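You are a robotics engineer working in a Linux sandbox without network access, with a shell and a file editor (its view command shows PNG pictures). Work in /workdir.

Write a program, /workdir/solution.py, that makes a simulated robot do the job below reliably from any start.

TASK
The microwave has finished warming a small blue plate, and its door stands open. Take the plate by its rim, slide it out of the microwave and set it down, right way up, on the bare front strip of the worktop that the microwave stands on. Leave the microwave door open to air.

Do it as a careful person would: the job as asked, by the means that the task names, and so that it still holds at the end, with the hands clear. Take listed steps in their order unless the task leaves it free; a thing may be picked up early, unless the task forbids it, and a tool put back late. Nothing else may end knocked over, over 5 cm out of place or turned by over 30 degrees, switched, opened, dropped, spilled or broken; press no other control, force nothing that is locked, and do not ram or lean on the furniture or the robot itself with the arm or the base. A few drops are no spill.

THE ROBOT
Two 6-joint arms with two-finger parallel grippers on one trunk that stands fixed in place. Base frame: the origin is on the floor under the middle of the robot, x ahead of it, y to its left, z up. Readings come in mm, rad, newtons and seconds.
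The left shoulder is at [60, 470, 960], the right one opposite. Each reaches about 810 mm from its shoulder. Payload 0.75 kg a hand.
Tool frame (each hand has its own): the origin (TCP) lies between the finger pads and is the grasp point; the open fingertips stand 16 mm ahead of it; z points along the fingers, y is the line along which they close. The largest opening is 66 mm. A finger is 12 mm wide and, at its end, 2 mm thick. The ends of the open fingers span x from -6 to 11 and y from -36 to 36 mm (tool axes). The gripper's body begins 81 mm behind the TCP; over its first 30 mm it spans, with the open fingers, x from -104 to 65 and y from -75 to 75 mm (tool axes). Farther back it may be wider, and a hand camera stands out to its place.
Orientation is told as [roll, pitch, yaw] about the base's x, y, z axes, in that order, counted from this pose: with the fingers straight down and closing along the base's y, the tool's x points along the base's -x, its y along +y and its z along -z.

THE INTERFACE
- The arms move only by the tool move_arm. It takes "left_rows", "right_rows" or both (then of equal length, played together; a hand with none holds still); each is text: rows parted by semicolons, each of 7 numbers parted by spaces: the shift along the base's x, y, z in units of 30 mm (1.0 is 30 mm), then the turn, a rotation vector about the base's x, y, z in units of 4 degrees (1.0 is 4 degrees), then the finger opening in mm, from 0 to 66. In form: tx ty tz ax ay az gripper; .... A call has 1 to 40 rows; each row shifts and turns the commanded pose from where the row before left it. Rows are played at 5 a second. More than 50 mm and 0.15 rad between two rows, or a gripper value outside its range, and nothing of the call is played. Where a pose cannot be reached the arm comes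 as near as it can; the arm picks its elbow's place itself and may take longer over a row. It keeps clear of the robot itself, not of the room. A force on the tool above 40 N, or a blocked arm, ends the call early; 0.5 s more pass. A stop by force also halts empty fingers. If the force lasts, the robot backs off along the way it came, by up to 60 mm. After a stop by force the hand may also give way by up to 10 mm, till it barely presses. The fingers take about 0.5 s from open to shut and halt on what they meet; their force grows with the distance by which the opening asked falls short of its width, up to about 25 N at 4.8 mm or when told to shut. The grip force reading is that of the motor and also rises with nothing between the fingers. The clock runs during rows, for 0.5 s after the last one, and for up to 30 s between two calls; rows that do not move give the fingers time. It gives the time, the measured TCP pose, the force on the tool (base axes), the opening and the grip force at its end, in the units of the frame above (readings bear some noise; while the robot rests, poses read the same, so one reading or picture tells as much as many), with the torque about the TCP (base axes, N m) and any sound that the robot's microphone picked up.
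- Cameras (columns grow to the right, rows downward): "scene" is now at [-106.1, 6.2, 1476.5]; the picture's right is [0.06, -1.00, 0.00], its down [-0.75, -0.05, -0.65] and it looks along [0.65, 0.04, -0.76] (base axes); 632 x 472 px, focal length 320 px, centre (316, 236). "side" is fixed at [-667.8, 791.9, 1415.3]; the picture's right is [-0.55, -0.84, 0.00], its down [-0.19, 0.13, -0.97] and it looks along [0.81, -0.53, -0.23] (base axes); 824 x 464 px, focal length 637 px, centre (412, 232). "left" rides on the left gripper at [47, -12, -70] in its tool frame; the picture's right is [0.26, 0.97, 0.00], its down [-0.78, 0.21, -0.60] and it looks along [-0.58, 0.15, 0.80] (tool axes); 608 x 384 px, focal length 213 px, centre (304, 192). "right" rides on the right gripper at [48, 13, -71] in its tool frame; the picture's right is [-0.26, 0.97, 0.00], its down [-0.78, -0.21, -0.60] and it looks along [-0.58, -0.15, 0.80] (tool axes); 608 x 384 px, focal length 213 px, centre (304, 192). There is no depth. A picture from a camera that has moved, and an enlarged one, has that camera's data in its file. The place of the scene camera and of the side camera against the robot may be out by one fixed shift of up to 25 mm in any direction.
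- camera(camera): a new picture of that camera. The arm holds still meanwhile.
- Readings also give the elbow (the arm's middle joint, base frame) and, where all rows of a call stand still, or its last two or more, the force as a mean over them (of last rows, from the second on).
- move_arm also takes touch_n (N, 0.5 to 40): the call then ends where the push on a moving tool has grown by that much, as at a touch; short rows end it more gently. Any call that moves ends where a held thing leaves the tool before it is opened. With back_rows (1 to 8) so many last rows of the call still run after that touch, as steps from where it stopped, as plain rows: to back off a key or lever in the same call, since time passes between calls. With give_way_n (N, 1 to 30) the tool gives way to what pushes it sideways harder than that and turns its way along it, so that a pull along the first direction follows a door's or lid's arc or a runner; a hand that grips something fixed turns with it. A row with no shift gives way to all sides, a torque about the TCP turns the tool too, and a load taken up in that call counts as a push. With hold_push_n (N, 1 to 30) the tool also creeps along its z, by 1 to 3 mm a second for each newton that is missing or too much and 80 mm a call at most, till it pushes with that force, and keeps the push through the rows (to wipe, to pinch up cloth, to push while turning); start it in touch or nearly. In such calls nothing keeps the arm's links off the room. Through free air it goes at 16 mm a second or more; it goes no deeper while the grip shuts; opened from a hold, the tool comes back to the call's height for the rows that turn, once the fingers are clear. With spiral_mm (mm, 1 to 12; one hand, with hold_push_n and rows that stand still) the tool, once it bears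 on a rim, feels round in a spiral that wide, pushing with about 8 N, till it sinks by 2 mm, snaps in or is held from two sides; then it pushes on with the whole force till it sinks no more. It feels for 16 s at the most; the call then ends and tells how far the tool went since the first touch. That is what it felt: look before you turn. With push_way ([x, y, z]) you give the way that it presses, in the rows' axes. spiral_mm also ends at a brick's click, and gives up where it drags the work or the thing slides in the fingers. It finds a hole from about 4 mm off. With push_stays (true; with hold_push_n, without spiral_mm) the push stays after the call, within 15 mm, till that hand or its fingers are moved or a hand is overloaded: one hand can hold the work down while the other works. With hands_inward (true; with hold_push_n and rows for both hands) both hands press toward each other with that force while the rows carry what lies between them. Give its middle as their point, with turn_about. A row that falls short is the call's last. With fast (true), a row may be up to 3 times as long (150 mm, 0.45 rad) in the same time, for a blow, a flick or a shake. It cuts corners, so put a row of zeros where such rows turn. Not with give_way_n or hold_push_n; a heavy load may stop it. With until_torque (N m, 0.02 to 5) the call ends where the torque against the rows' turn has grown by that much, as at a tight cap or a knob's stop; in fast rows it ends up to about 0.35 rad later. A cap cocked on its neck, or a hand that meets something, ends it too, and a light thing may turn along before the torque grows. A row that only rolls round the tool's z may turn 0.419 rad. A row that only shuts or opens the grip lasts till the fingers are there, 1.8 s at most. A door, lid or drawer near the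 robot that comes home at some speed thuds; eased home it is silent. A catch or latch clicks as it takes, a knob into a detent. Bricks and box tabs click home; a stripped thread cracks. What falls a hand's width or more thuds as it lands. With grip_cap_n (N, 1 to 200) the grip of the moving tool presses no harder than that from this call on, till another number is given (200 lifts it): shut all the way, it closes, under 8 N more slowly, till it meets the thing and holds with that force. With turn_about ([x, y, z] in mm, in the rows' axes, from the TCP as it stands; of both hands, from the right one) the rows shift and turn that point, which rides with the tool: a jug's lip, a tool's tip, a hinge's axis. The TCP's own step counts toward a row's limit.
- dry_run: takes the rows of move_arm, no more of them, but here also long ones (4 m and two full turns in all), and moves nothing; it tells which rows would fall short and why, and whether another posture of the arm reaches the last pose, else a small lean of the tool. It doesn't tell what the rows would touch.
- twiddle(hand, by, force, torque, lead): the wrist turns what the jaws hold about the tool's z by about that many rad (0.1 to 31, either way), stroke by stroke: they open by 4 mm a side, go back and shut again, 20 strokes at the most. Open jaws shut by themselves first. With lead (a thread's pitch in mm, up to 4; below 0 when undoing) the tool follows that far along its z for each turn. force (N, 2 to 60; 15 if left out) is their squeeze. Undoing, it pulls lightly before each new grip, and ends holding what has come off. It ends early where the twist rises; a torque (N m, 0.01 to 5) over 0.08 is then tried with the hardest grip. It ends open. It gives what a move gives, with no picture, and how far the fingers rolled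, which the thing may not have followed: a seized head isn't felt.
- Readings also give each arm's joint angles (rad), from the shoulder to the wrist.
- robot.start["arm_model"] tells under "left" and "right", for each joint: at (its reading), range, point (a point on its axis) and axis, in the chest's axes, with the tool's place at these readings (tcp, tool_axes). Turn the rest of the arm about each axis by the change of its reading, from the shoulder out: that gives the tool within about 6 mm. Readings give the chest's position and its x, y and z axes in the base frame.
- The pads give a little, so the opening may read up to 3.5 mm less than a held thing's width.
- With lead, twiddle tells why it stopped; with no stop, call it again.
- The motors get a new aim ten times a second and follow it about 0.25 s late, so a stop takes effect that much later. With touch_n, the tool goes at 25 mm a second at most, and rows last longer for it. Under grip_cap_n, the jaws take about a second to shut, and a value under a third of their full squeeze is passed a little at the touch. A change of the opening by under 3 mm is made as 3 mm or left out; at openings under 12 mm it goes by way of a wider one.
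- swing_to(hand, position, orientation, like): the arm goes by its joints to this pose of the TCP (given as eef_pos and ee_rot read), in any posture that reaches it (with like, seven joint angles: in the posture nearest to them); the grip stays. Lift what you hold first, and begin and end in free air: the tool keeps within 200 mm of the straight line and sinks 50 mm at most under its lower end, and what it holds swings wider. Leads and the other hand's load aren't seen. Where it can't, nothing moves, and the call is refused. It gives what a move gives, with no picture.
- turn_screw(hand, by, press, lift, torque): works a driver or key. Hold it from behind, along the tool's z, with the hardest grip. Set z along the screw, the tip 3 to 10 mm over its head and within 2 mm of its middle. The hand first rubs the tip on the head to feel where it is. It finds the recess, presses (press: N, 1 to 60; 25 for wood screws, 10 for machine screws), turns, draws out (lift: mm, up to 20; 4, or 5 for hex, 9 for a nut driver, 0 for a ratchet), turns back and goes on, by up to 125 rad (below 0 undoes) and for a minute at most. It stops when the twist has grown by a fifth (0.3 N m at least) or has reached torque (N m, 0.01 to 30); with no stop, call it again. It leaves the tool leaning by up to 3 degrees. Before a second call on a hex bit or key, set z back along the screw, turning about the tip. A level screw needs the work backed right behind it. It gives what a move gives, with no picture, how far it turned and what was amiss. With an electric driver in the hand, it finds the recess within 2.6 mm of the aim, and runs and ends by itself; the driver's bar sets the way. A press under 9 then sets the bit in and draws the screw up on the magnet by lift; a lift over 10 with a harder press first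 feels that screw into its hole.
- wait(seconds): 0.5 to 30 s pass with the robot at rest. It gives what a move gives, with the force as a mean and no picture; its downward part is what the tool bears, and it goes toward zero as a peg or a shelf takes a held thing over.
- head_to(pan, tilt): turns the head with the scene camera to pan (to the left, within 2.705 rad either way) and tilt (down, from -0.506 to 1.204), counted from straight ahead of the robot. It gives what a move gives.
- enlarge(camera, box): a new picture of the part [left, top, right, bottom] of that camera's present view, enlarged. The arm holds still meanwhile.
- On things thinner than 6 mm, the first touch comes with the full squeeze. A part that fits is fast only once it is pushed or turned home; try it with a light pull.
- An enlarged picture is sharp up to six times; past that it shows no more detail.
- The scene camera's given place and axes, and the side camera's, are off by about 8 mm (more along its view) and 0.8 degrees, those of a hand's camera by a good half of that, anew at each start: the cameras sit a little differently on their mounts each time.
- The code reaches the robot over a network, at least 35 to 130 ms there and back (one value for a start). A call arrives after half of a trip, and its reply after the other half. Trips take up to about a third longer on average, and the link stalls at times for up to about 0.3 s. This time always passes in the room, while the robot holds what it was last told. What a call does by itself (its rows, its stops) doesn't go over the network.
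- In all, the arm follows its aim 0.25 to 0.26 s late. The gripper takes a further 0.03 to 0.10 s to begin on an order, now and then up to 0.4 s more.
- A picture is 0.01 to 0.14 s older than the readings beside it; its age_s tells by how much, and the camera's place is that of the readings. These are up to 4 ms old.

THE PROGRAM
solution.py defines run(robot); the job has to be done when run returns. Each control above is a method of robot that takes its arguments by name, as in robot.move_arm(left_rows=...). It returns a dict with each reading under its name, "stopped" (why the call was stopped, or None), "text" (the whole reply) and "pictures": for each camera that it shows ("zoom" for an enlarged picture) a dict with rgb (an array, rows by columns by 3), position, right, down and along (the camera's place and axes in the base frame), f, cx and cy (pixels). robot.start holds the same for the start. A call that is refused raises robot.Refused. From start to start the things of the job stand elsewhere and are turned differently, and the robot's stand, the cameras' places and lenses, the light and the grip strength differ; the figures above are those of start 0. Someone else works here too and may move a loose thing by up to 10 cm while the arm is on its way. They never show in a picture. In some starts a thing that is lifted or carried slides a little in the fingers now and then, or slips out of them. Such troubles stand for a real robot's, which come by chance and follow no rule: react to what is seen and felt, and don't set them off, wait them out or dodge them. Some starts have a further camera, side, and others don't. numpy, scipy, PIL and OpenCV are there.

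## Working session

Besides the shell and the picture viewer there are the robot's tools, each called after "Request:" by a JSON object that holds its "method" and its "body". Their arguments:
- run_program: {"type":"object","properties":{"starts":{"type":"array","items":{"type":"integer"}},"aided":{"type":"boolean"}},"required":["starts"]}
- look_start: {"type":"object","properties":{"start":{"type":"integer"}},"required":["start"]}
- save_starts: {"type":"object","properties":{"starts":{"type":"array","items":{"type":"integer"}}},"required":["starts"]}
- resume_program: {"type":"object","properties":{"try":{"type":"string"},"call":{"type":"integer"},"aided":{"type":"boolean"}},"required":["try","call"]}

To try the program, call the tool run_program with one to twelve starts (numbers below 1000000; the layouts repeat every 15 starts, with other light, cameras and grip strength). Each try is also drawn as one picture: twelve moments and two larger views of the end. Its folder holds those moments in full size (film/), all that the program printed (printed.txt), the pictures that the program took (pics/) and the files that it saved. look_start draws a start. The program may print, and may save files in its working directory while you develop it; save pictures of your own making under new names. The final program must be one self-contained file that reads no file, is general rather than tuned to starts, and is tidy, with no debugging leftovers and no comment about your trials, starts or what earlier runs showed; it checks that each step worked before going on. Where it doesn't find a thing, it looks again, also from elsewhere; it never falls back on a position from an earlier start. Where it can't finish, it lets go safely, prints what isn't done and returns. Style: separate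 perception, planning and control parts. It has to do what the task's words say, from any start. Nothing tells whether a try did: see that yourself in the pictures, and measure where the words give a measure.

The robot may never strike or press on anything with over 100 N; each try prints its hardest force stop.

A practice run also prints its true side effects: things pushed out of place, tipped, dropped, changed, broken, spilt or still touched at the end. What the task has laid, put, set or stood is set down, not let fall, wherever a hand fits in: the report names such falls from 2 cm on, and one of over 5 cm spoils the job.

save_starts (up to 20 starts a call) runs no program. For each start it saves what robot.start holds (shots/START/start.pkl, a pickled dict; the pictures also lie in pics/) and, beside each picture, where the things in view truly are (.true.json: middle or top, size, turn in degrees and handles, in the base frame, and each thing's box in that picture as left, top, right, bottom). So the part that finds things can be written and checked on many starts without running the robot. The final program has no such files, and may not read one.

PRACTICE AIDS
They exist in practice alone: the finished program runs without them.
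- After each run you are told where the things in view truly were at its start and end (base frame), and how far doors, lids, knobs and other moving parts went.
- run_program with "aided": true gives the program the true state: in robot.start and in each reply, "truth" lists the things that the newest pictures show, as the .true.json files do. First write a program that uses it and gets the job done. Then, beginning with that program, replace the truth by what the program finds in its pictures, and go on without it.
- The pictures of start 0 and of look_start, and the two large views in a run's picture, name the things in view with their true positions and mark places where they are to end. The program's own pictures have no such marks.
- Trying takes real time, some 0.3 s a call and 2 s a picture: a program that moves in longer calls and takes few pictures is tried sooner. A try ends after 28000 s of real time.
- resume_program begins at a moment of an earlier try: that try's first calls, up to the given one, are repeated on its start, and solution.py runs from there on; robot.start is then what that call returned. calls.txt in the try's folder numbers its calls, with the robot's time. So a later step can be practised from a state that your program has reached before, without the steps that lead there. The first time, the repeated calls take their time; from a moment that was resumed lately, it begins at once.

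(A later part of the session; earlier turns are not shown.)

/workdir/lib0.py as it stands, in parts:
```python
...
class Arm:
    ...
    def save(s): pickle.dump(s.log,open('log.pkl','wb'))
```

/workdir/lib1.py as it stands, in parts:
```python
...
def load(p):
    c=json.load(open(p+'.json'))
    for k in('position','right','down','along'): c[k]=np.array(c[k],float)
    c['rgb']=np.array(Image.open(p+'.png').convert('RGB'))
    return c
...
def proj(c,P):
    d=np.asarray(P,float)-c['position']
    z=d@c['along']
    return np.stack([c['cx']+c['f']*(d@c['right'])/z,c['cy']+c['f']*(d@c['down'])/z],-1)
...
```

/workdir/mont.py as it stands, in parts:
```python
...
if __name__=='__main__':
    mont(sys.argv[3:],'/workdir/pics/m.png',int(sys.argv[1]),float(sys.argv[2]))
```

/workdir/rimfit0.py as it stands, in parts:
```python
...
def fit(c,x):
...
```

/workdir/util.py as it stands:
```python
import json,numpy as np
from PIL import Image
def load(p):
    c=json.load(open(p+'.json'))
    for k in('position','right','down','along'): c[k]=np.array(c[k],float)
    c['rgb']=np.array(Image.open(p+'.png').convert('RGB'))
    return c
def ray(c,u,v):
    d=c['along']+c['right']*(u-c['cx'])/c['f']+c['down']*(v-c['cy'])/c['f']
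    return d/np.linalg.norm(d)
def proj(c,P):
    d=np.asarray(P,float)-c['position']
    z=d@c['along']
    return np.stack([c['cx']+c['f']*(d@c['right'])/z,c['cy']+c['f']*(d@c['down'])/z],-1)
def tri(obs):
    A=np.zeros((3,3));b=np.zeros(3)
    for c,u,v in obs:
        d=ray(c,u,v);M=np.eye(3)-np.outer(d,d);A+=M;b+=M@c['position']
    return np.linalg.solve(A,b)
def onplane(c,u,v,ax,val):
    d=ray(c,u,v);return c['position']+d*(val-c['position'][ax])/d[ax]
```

```bash
cd /workdir && cat > data.py <<'E'
import pickle,numpy as np,glob
def items(d):
    """yield (tag, cam kind, picture, last reading, truth dict) of an aided exploratory run"""
    L=pickle.load(open(d+'/log.pkl','rb'));last=None;T={}
    for tag,r in L:
        for t in r.get('truth',[]): T[t['name']]=t
    dial=T['microwave time dial']['pivot'];O=np.array([dial[0]+26,dial[1]+236,900.])
    for tag,r in L:
        if 'left_eef_pos' in r: last=r
        for t in r.get('truth',[]): T[t['name']]=t
        for k,c in r['pictures'].items():
            x=c['position'][0];kind='side' if x<-300 else 'scene' if x<0 else 'left'
            yield tag,kind,c,last,np.array(T['side plate']['centre'])+[0,0,12],O,T
E
cat > t.py <<'E'
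from data import *
from rimfit0 import *
import cv2
tiles=[]
for d in ['runs/011_start1','runs/011_start9','runs/011_start27']:
    row=[]
    for tag,kind,c,last,pl,O,T in items(d):
        if tag not in('zscene','zside') or len(row)>=2 or (kind=='scene' and len(row)==1): continue
        c=dict(c);c['cx']-=.5;c['cy']-=.5
        x,E,res=fit(c,np.r_[pl,0,0])
        o=proj(c,x[:3])-proj(c,pl);c['cx']+=o[0];c['cy']+=o[1]
        yy,zz=np.meshgrid(np.arange(240,-330,-.625),np.arange(330,-30,-.625))
        p=proj(c,O+np.stack([0*yy,yy,zz],-1)).astype(np.float32)
        im=cv2.remap(c['rgb'],p[...,0],p[...,1],cv2.INTER_CUBIC)
        for y in range(-300,240,50): u=int((240-y)*1.6);im[:8,u]=(255,0,0);cv2.putText(im,str(y),(u-10,20),0,.35,(255,0,0));im[::16,u]=(255,0,0)
        for z in range(0,330,50): v=int((330-z)*1.6);im[v,::16]=(255,0,0);cv2.putText(im,str(z),(10,v),0,.35,(255,0,0))
        row.append(im)
    tiles.append(np.hstack(row))
Image.fromarray(np.vstack(tiles[:2])).save('pics/m.png')
E
python3 t.py
```

```text
Traceback (most recent call last):
  File "/workdir/t.py", line 19, in <module>
    Image.fromarray(np.vstack(tiles[:2])).save('pics/m.png')
                    ~~~~~~~~~^^^^^^^^^^^
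ValueError: all the input array dimensions except for the concatenation axis must match exactly, but along dimension 1, the array at index 0 has size 912 and the array at index 1 has size 1824
```

View /workdir/pics/m.png

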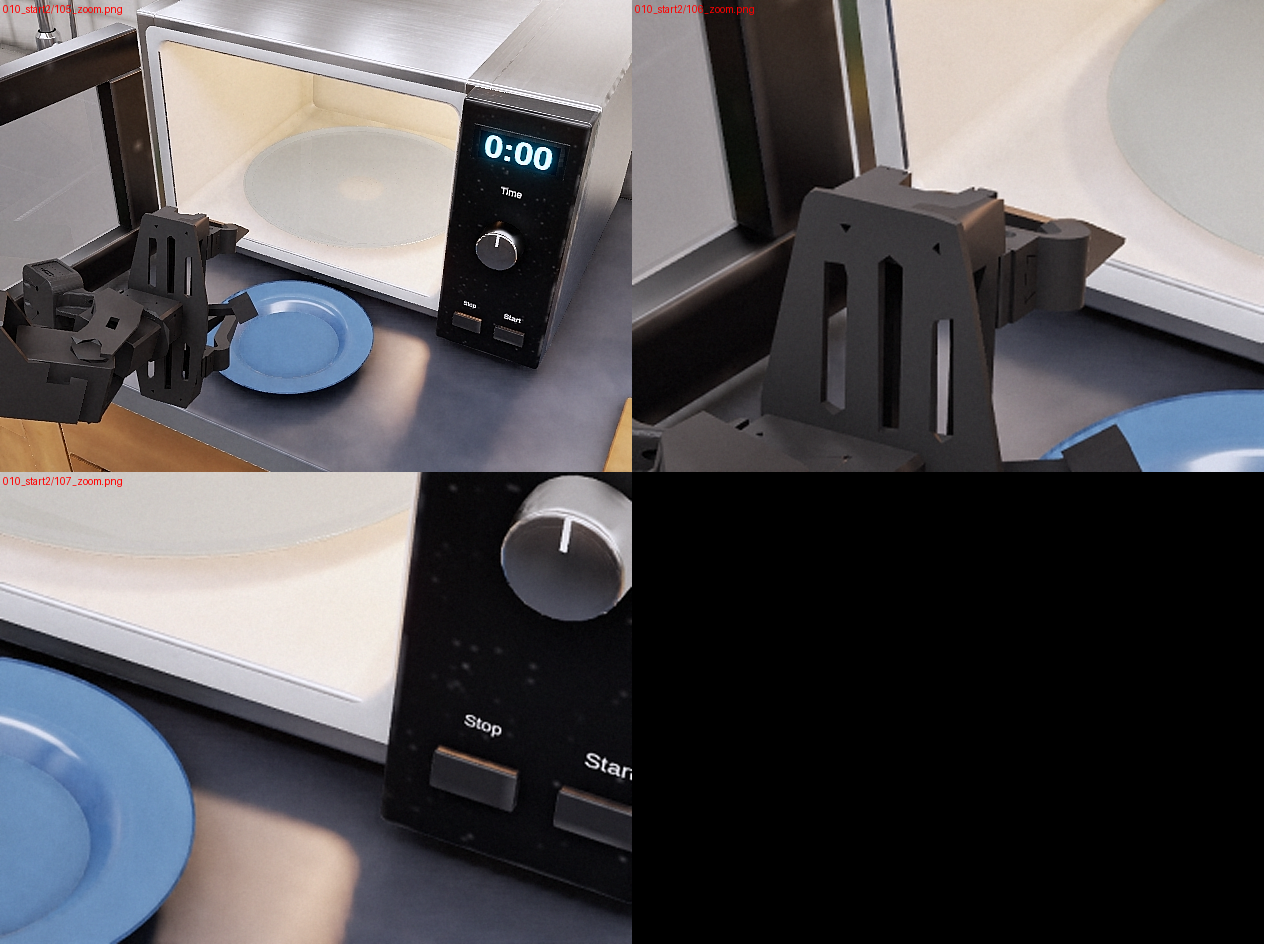

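```bash
cd /workdir && sed -i 's/tiles.append(np.hstack(row))/tiles+=row/; s/np.vstack(tiles\[:2\])/np.vstack([np.hstack(tiles[:2]),np.hstack(tiles[2:4])])/' t.py && python3 t.py && echo ok
```

```text
ok
```

View /workdir/pics/m.png

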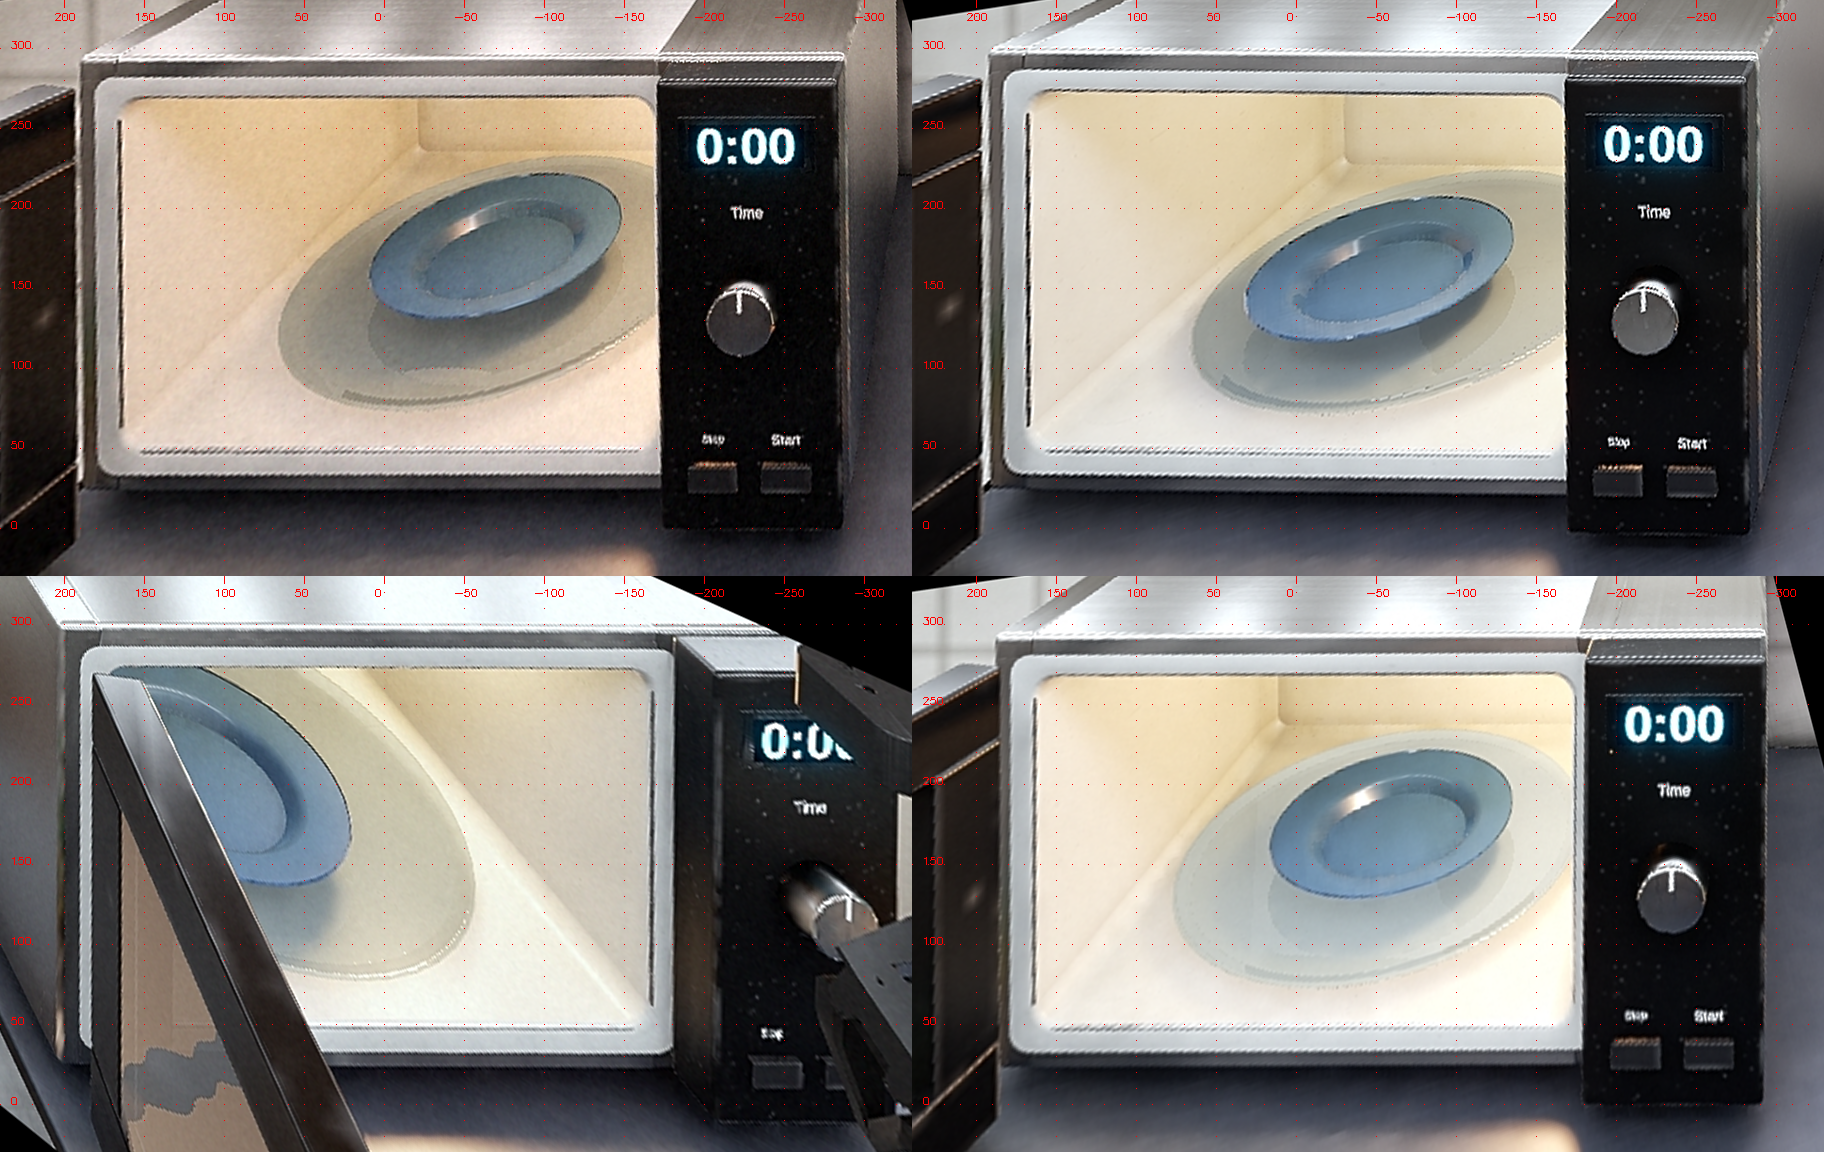

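```bash
cd /workdir && ls && cat lib0.py util.py rimfit0.py data.py mont.py
```

```text
data.py
e1.py
lib0.py
lib1.py
mont.py
pics
rimfit0.py
runs
shots
solution.py
start0
summ.py
t.py
util.py
import numpy as np, pickle
from scipy.spatial.transform import Rotation as Rot
np.set_printoptions(precision=2,suppress=True,linewidth=160)
R0=np.diag([-1.,1,-1])
def pose(r,h='left'):
    return np.array(r[h+'_eef_pos']), Rot.from_euler('xyz',r[h+'_ee_rot']).as_matrix()@R0
def hand_R(yaw,pitch,roll=0):
    y,p=np.radians([yaw,pitch])
    z=np.array([np.cos(y)*np.cos(p),np.sin(y)*np.cos(p),-np.sin(p)])
    x=np.array([np.sin(y),-np.cos(y),0])
    return np.c_[x,np.cross(z,x),z]@Rot.from_rotvec([0,0,np.radians(roll)]).as_matrix()
class Kin:
    def __init__(s,st,h='left'):
        m=st['arm_model'][h]; c=np.array(st['chest position'])
        s.at=np.array(m['at']); s.P=np.array(m['point'])+c; s.A=np.array(m['axis']); s.tcp=np.array(m['tcp'])+c; s.R=np.array(m['tool_axes']).T; s.rng=np.array(m['range'])
    def fk(s,q):
        R=np.eye(3);t=np.zeros(3);pts=[];ax=[]
        for i in range(7):
            pts.append(R@s.P[i]+t);ax.append(R@s.A[i])
            Ri=Rot.from_rotvec(s.A[i]*(q[i]-s.at[i])).as_matrix()
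            t=t+R@(s.P[i]-Ri@s.P[i]);R=R@Ri
        return R@s.tcp+t,R@s.R,np.array(pts),np.array(ax)
    def ik(s,p,R,q):
        q=np.array(q,float)
        for _ in range(200):
            pp,RR,pts,ax=s.fk(q)
            e=np.r_[(p-pp)/200,Rot.from_matrix(R@RR.T).as_rotvec()]
            if np.linalg.norm(e)<1e-4:break
            J=np.r_[np.cross(ax,pp-pts).T/200,ax.T]
            dq=J.T@np.linalg.solve(J@J.T+1e-3*np.eye(6),e)
            q=np.clip(q+dq*min(1,0.2/np.abs(dq).max()),s.rng[:,0],s.rng[:,1])
        return q,np.linalg.norm(e)
class Arm:
    def __init__(s,robot):
        s.r=robot;s.last=robot.start;s.g=66 if robot.start['left_opening']>60 else (0 if robot.start['left_opening']<10 else round(robot.start['left_opening']));s.log=[]
    def note(s,tag,r):
        if 'left_eef_pos' in r: s.last=r
        s.log.append((tag,r))
        if 'left_eef_pos' in r:
            p,R=pose(r)
            pl=[(t['centre'],t['tilt']) for t in r.get('truth',[]) if t['name']=='side plate']
            print(tag,r['clock'],p,'ypr',np.degrees([np.arctan2(R[1,2],R[0,2]),-np.arcsin(R[2,2]),-np.arcsin(R[2,0])]),'F',r['left_ft_force'],'T',r['left_wrist_torque'],'g',r['left_opening'],r['left_finger_force'],r['stopped'] or '',*[l for l in r['text'].split('\n') if not l.startswith(('left_','right_','chest','head','clock','left joints allow'))])
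        return r
    def rows(s,dp,dr,g,v=20,w=5):
        n=int(max(1,np.ceil(np.linalg.norm(dp)/v),np.ceil(np.degrees(np.linalg.norm(dr))/w)))
        row=' '.join('%.4f'%x for x in np.r_[dp/30/n,np.degrees(dr)/4/n,g])
        return [row]*n
    def go(s,tag,p,R=None,g=None,v=20,w=5,**k):
        p0,Rc=pose(s.last)
        if g is not None:s.g=g
        dr=np.zeros(3) if R is None else Rot.from_matrix(R@Rc.T).as_rotvec()
        return s.note(tag,s.r.move_arm(left_rows=';'.join(s.rows(np.array(p)-p0,dr,s.g,v,w)),**k))
    def by(s,tag,d,g=None,**k): return s.go(tag,pose(s.last)[0]+d,None,g,**k)
    def save(s): pickle.dump(s.log,open('log.pkl','wb'))
import json,numpy as np
from PIL import Image
def load(p):
    c=json.load(open(p+'.json'))
    for k in('position','right','down','along'): c[k]=np.array(c[k],float)
    c['rgb']=np.array(Image.open(p+'.png').convert('RGB'))
    return c
def ray(c,u,v):
    d=c['along']+c['right']*(u-c['cx'])/c['f']+c['down']*(v-c['cy'])/c['f']
    return d/np.linalg.norm(d)
def proj(c,P):
    d=np.asarray(P,float)-c['position']
    z=d@c['along']
    return np.stack([c['cx']+c['f']*(d@c['right'])/z,c['cy']+c['f']*(d@c['down'])/z],-1)
def tri(obs):
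    A=np.zeros((3,3));b=np.zeros(3)
    for c,u,v in obs:
        d=ray(c,u,v);M=np.eye(3)-np.outer(d,d);A+=M;b+=M@c['position']
    return np.linalg.solve(A,b)
def onplane(c,u,v,ax,val):
    d=ray(c,u,v);return c['position']+d*(val-c['position'][ax])/d[ax]
import numpy as np, cv2, pickle,sys
from scipy import ndimage as ndi
from scipy.optimize import least_squares
from util import *
from lib0 import *
def blue(rgb):
    f=cv2.GaussianBlur(rgb.astype(np.float32),(0,0),0.8)
    return np.log((f[...,2]+15)/(f[...,0]+15))
def circle(x,t,R=90):
    M=Rot.from_rotvec([x[3],x[4],0]).as_matrix()
    return x[:3]+R*np.outer(np.cos(t),M[:,0])+R*np.outer(np.sin(t),M[:,1])
def fit(c,x):
    f=cv2.GaussianBlur(c['rgb'].astype(np.float32),(0,0),0.7)
    b=blue(c['rgb'])
    red=np.log(f[...,0]+15)
    t=np.linspace(0,2*np.pi,180,endpoint=False)
    H,W=b.shape
    # coarse shift
    p=proj(c,circle(x,t));tg=proj(c,circle(x,t+1e-3))-p;n=np.c_[tg[:,1],-tg[:,0]];n/=np.linalg.norm(n,axis=1)[:,None]
    sg=np.sign(((p-p.mean(0))*n).sum());n*=sg
    best=None
    for du in range(-40,41,2):
      for dv in range(-40,41,2):
        q=p+[du,dv]
        s=np.clip(ndi.map_coordinates(b,(q-3*n).T[::-1],order=1,mode='nearest')-ndi.map_coordinates(b,(q+3*n).T[::-1],order=1,mode='nearest'),-.1,.15).mean()
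        if best is None or s>best[0]:best=(s,du,dv)
    d=(x[:3]-c['position'])@c['along']
    x=x.copy();x[:3]+=(c['right']*best[1]+c['down']*best[2])*d/c['f']
    for w in (14,10,6,4,3):
        p=proj(c,circle(x,t));tg=proj(c,circle(x,t+1e-3))-p;n=sg*np.c_[tg[:,1],-tg[:,0]];n/=np.linalg.norm(n,axis=1)[:,None]
        s=np.arange(-w,w+.01,.25)
        Q=p[:,None]+s[None,:,None]*n[:,None]
        def S(im,o): return ndi.map_coordinates(im,(Q+o*n[:,None]).transpose(2,0,1)[::-1],order=1,mode='nearest')
        g=S(b,-1)-S(b,1)
        g[np.minimum(S(f.max(2),2),S(f.max(2),-2))<70]=0
        k=g.argmax(1);E=Q[np.arange(len(t)),k]
        ok=(g.max(1)>0.04)&(E[:,0]>2)&(E[:,0]<W-3)&(E[:,1]>2)&(E[:,1]<H-3)
        def res(x): return ((proj(c,circle(x,t[ok]))-E[ok])*n[ok]).sum(1)
        r=least_squares(res,x,loss='cauchy',f_scale=max(.5,w/6),x_scale=[1,1,1,.01,.01]);x=r.x
    return x,E[ok],res(x)
if __name__=='__main__':
  out=[]
  for d in sys.argv[1:]:
    L=pickle.load(open(d+'/log.pkl','rb'));print(d)
    for tag,r in L:
        if 'left_eef_pos' in r: last=r
        for k,c in r['pictures'].items():
            if c['position'][0]<0: continue
            c=dict(c);c['cx']-=.5;c['cy']-=.5
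            tr=np.array([t for t in r['truth'] if t['name']=='side plate'][0]['centre'])+[0,0,12]
            x,E,res=fit(c,np.r_[tr,0,0])
            p,R=pose(last)
            M=Rot.from_rotvec([x[3],x[4],0]).as_matrix()
            true_tcp=tr+M.T@(p-x[:3])
            print(k,p,'plate err',x[:3]-tr,'tilt',np.degrees(x[3:]),'true-read tcp',true_tcp-p,len(E),np.median(abs(res)).round(2), 'q',np.round(last['left_joint angles'][4:6],2))
            im=c['rgb'].copy()
            for e in proj(c,circle(x,np.linspace(0,6.28,60))): cv2.circle(im,tuple(np.round(e).astype(int)),0,(255,0,0))
            Image.fromarray(im).save(f'pics/f{len(out)}.png');out.append(f'pics/f{len(out)}.png')
import pickle,numpy as np,glob
def items(d):
    """yield (tag, cam kind, picture, last reading, truth dict) of an aided exploratory run"""
    L=pickle.load(open(d+'/log.pkl','rb'));last=None;T={}
    for tag,r in L:
        for t in r.get('truth',[]): T[t['name']]=t
    dial=T['microwave time dial']['pivot'];O=np.array([dial[0]+26,dial[1]+236,900.])
    for tag,r in L:
        if 'left_eef_pos' in r: last=r
        for t in r.get('truth',[]): T[t['name']]=t
        for k,c in r['pictures'].items():
            x=c['position'][0];kind='side' if x<-300 else 'scene' if x<0 else 'left'
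            yield tag,kind,c,last,np.array(T['side plate']['centre'])+[0,0,12],O,T
import sys
from PIL import Image, ImageDraw
def mont(files,out,cols=2,scale=1.0):
    ims=[Image.open(f).convert('RGB') for f in files]
    w=int(max(i.width for i in ims)*scale); h=int(max(i.height for i in ims)*scale)
    rows=(len(ims)+cols-1)//cols
    M=Image.new('RGB',(w*cols,h*rows))
    for k,i in enumerate(ims):
        if scale!=1: i=i.resize((int(i.width*scale),int(i.height*scale)),Image.LANCZOS)
        ImageDraw.Draw(i).text((3,3),'/'.join(files[k].split('/')[-3::2]),fill=(255,0,0))
        M.paste(i,(w*(k%cols),h*(k//cols)))
    M.save(out)
if __name__=='__main__':
    mont(sys.argv[3:],'/workdir/pics/m.png',int(sys.argv[1]),float(sys.argv[2]))
```

```bash
cd /workdir && cat e1.py && ls runs shots && nproc && free -g
```

```text
def run(robot):
    a=Arm(robot)
    import builtins
    note=a.note
    def quiet(tag,r):
        if 'left_eef_pos' in r: a.last=r
        a.log.append((tag,r))
        if 'out of reach' in r['text'] or r['stopped']: print(tag,r['text'][-300:])
        return r
    a.note=quiet
    def plate(r): return np.array([t for t in r['truth'] if t['name']=='side plate'][0]['centre'])+[0,0,12]
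    def z(cam,P,mm):
        c=C[cam];u,v=proj(c,P);H,W=c['rgb'].shape[:2];w=max(mm*c['f']/((P-c['position'])@c['along']),W/12+1);h=w*H/W
        u=np.clip(u,w,W-w);v=np.clip(v,h,H-h)
        a.note('z'+cam,robot.enlarge(camera=cam,box=[int(u-w),int(v-h),int(u+w),int(v+h)]))
    C=dict(robot.start['pictures'])
    e=[t for t in robot.start['truth'] if t['name']=='left worktop'][0]['top']
    O=np.array([e[0]+80,e[1]+988,900.]);c=plate(robot.start)
    try:
        p,R=pose(a.last)
        az=np.arctan2(p[1]-470,p[0]-60)
        Ru=Rot.from_rotvec([0,-0.45,0]).as_matrix()@R0
        a.go('up',[p[0],p[1],1260],Rot.from_rotvec([0.45*np.sin(az),-0.45*np.cos(az),0]).as_matrix()@R0,v=30)
        a.go('up',[280,500,1260],Ru,v=30)
        a.note('h',robot.head_to(pan=float(np.arctan2(O[1],O[0]+150)),tilt=0.65))
        C['scene']=a.note('c',robot.camera(camera='scene'))['pictures']['scene']
        z('scene',O+[-30,-40,100],360)
        z('scene',c,130)
        if 'side' in C: z('side',O+[0,-40,110],420)
        a.go('roll',[330,450,1260],hand_R(-4,35),v=30,w=8)
        a.go('down',[O[0]-140,O[1]-30,1080],hand_R(np.degrees(np.arctan2(O[1]-500,O[0]-200))+3,0),v=30,w=8,g=40) if 0 else None
        q=np.array(a.last['left_joint angles'])
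        R=hand_R(8,12);d=hand_R(8,0)[:,2]
        K=Kin(robot.start);P=np.array([O[0]-90,O[1]-25,1050]);q1,_=K.ik(P,R,[0.2,0,0,2.2,0.8,-0.4,0.8])
        rows=[];p0,R_0=pose(a.last)
        for t in np.linspace(0,1,25)[1:]:
            qq=q+(q1-q)*t;qq[0]=q[0]+(q1[0]-q[0])*min(1,3*t)
            p1,R1=K.fk(qq)[:2];rows+=a.rows(p1-p0,Rot.from_matrix(R1@R_0.T).as_rotvec(),40,45,8);p0,R_0=p1,R1
        a.g=40;a.note('joint',robot.move_arm(left_rows=';'.join(rows)));print(q1,a.last['left_joint angles'])
        c=plate(a.note('c',robot.camera(camera='left')))
        a.go('pre',c-175*d+[0,0,50],hand_R(8,19))
        c=plate(a.note('c',robot.camera(camera='left')))
        a.note('zf',robot.enlarge(camera='left',box=[203,90,405,218]))
        a.go('pre',c-135*d+[0,0,35],hand_R(8,19))
        c=plate(a.note('c',robot.camera(camera='left')))
        a.note('zf',robot.enlarge(camera='left',box=[203,90,405,218]))
        z('scene',c,130)
    finally: a.save()
runs:
002_start0
003_start0
004_start0
004_start12
004_start7
004_start8
005_start2
006_start2
007_start2
008_start2
009_start2
010_start2
011_start1
011_start11
011_start22
011_start27
011_start4
011_start6
011_start9

shots:
0
1
11
12
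13
14
2
3
4
5
6
7
8
9
2
               total        used        free      shared  buff/cache   available
Mem:               3           0           3           0           0           3
Swap:              0           0           0
```

```bash
cd /workdir && ls runs/011_start1 runs/011_start1/pics && python3 mont.py 3 0.8 runs/011_start1/pics/*.png
```

```text
runs/011_start1:
calls.txt
film
film.png
log.pkl
pics
printed.txt
solution.py

runs/011_start1/pics:
000_left.json
000_left.png
000_right.json
000_right.png
000_scene.json
000_scene.png
000_side.json
000_side.png
005_scene.json
005_scene.png
006_zoom.json
006_zoom.png
007_zoom.json
007_zoom.png
008_zoom.json
008_zoom.png
012_left.json
012_left.png
014_left.json
014_left.png
015_zoom.json
015_zoom.png
017_left.json
017_left.png
018_zoom.json
018_zoom.png
019_zoom.json
019_zoom.png
```

View /workdir/pics/m.png

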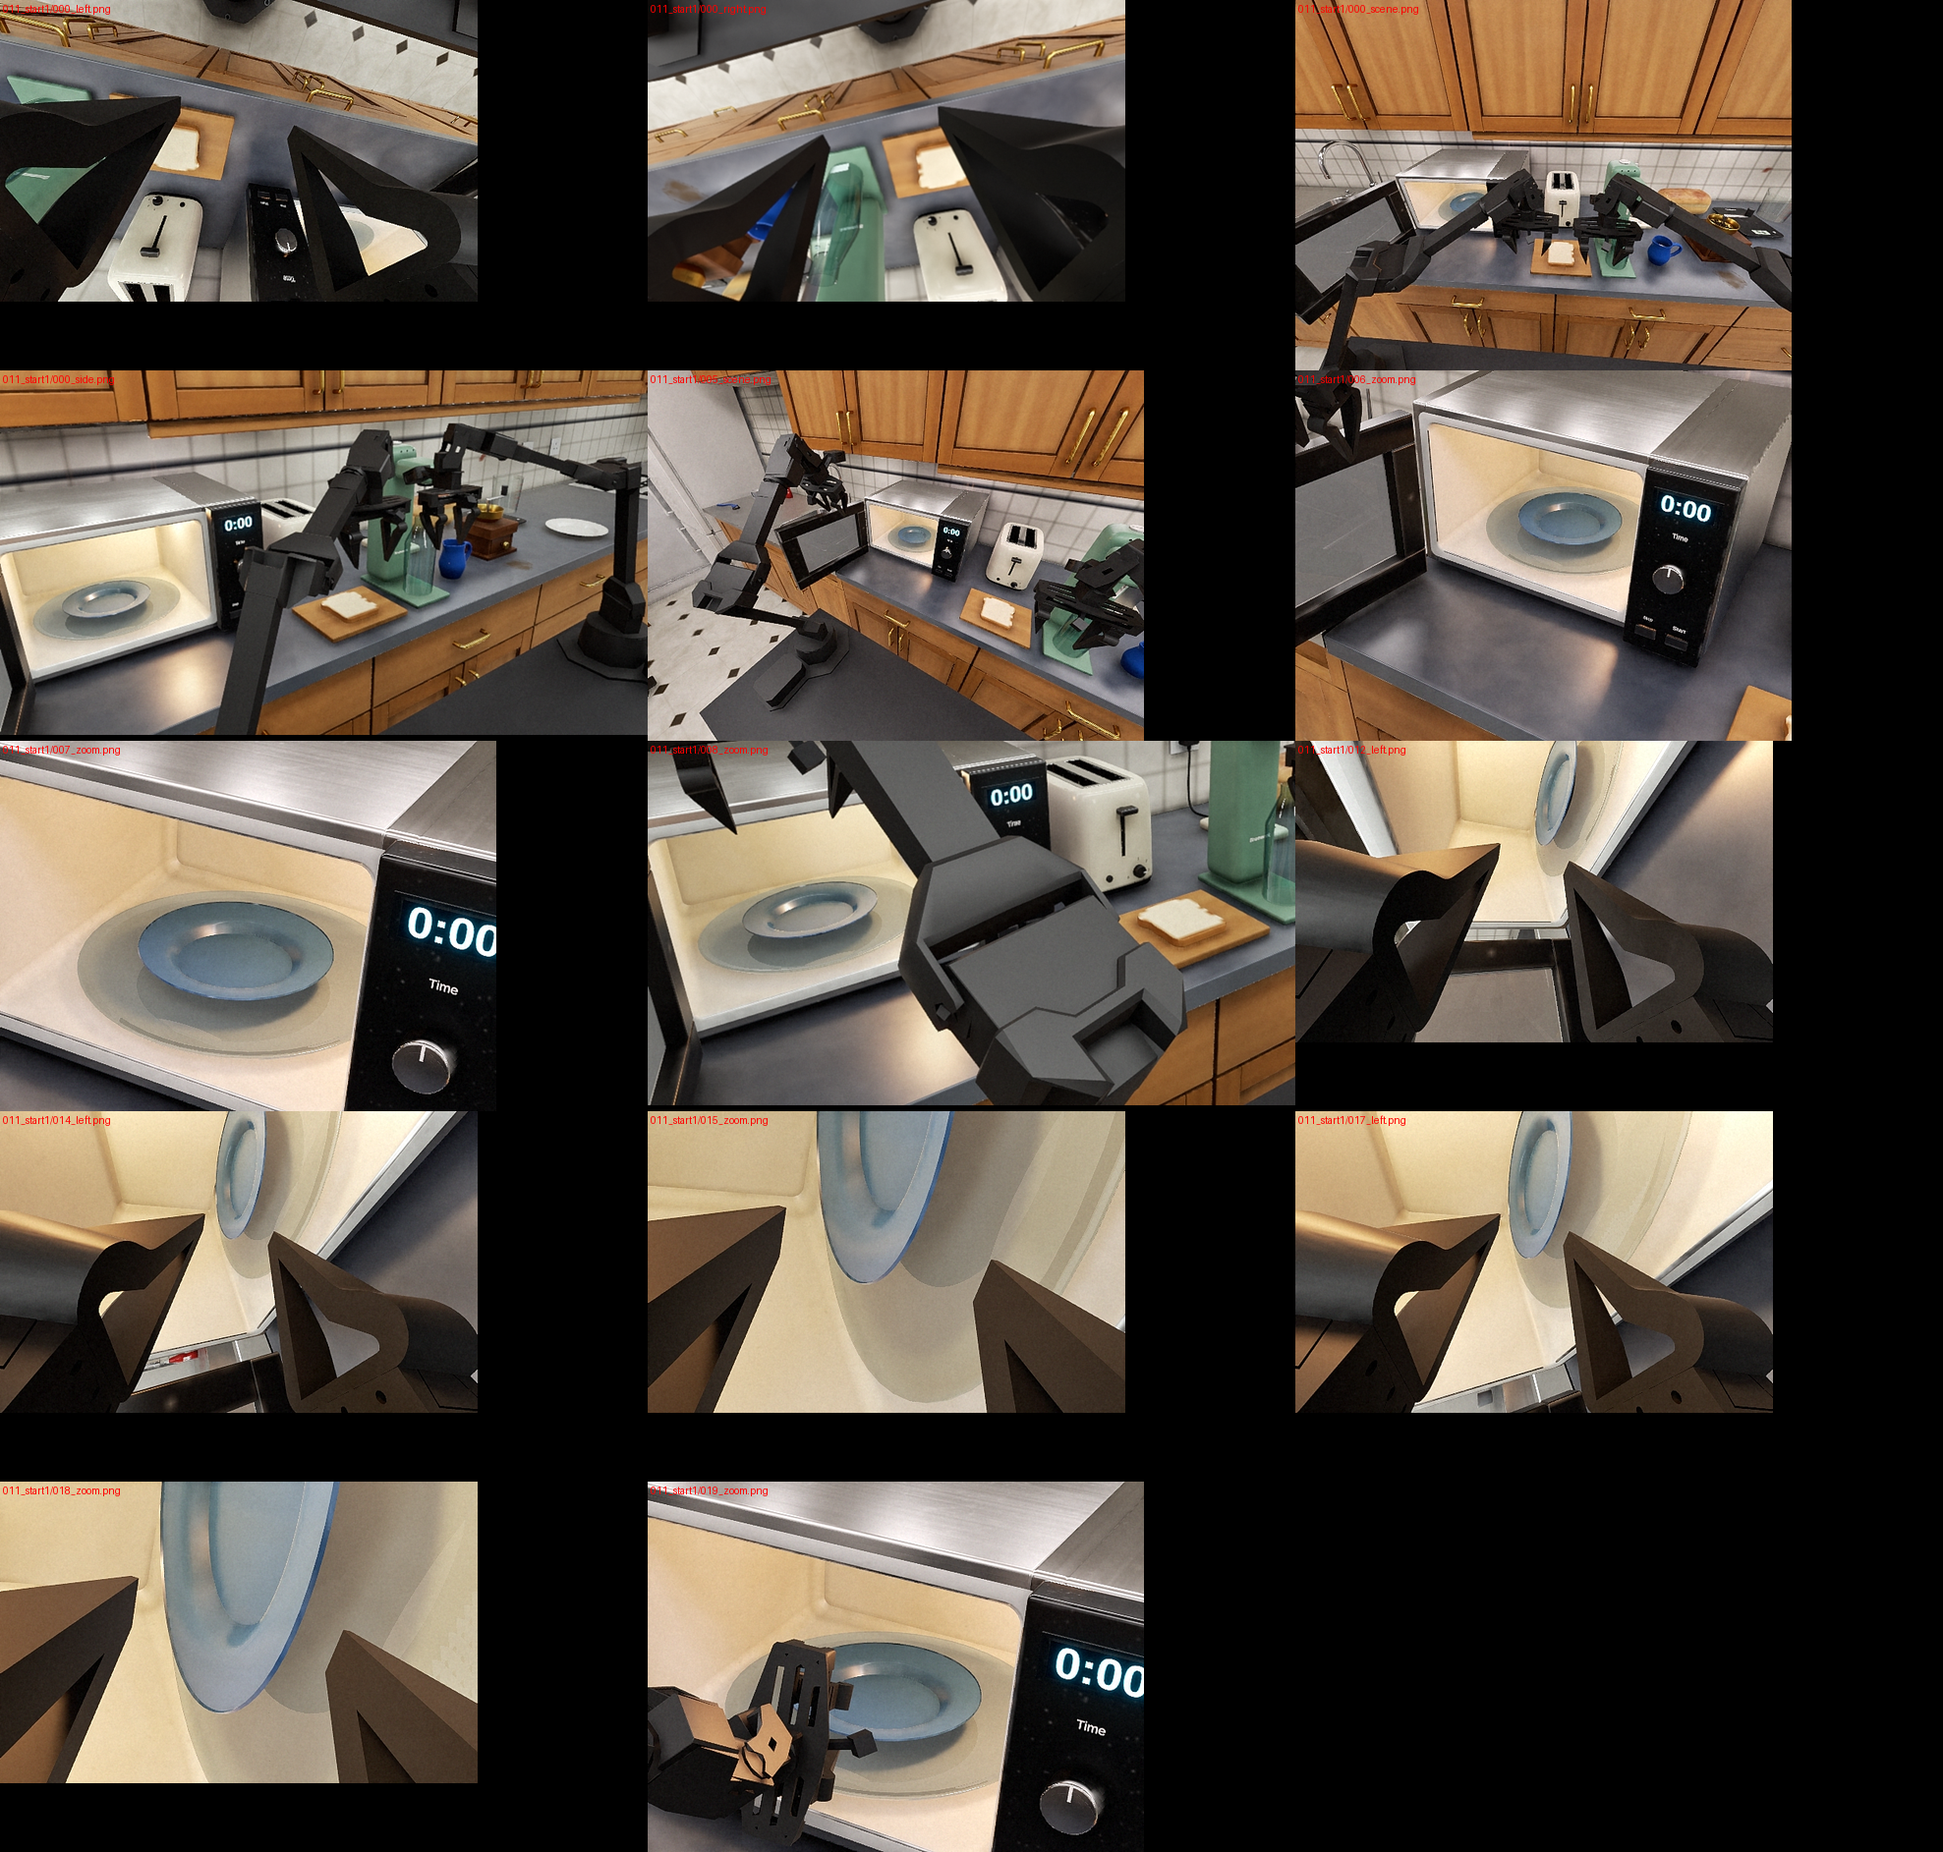

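```bash
cd /workdir && python3 mont.py 3 1.0 runs/011_start{1,4,6,22,9,27}/pics/006_zoom.png
```

```text
(no output)
```

View /workdir/pics/m.png

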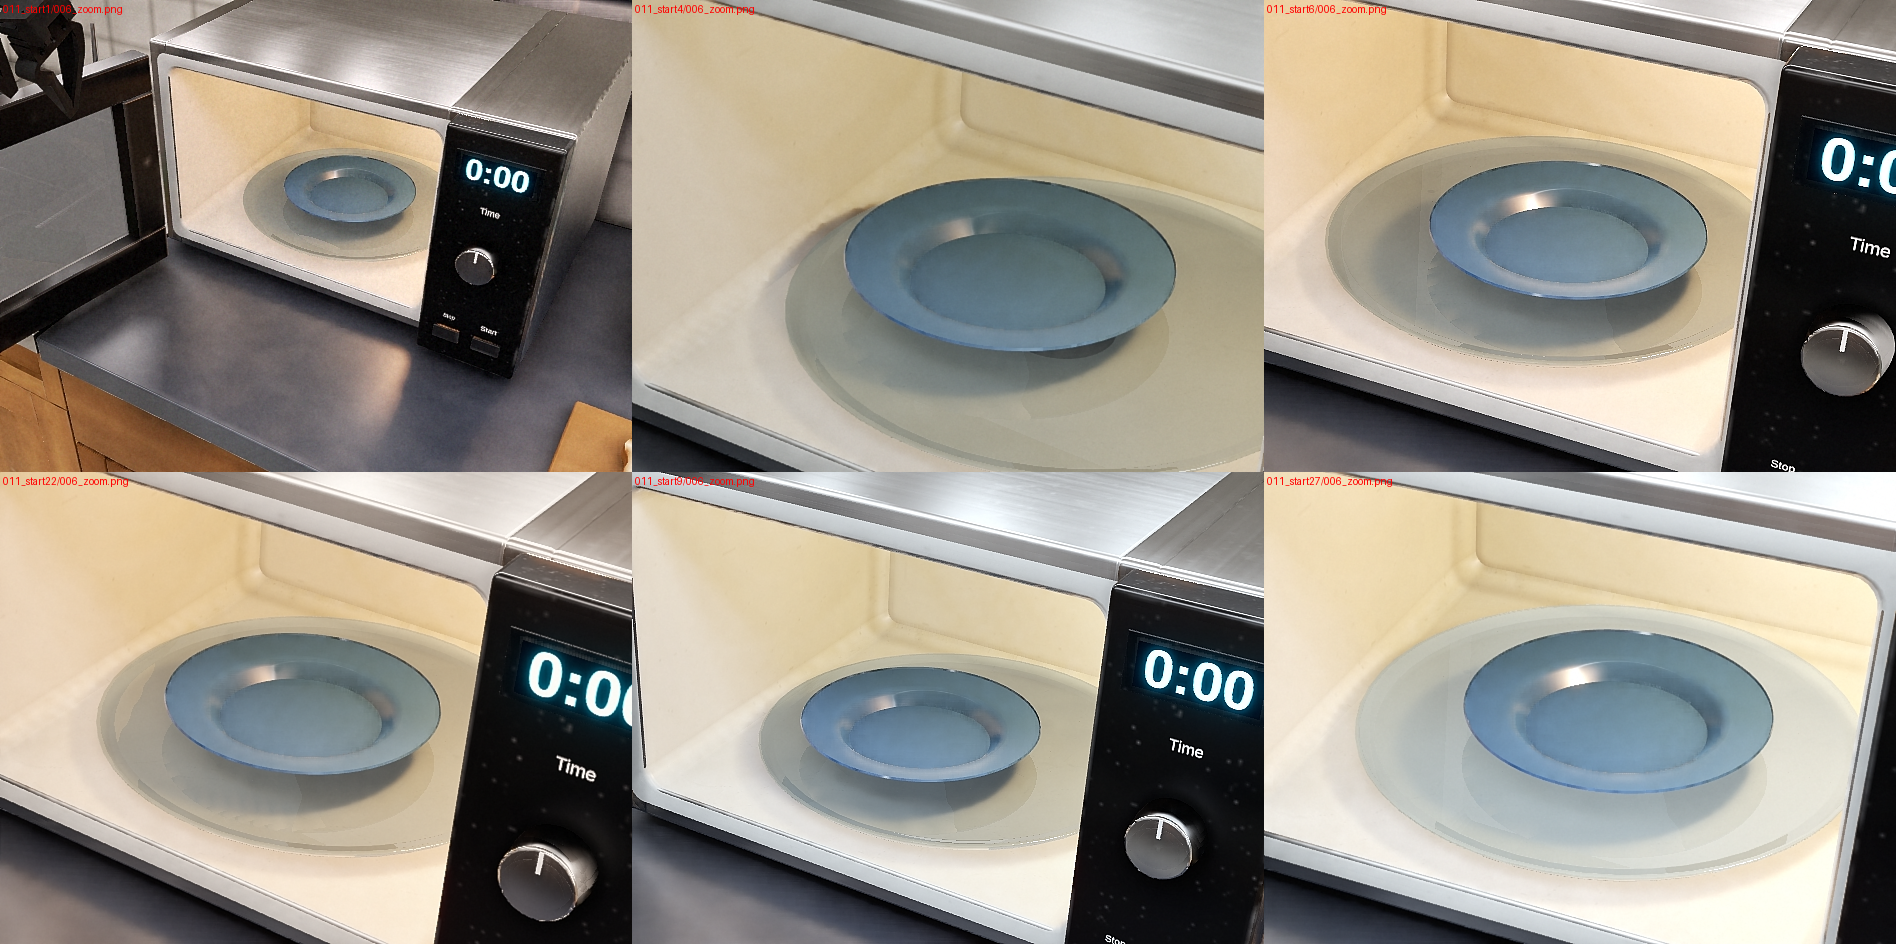

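```bash
cd /workdir && python3 mont.py 3 1.0 runs/011_start{4,6,22,9,11,27}/pics/005_zoom.png
```

```text
Traceback (most recent call last):
  File "/workdir/mont.py", line 14, in <module>
    mont(sys.argv[3:],'/workdir/pics/m.png',int(sys.argv[1]),float(sys.argv[2]))
    ~~~~^^^^^^^^^^^^^^^^^^^^^^^^^^^^^^^^^^^^^^^^^^^^^^^^^^^^^^^^^^^^^^^^^^^^^^^^
  File "/workdir/mont.py", line 4, in mont
    ims=[Image.open(f).convert('RGB') for f in files]
         ~~~~~~~~~~^^^
FileNotFoundError: [Errno 2] No such file or directory: 'runs/011_start11/pics/005_zoom.png'
```

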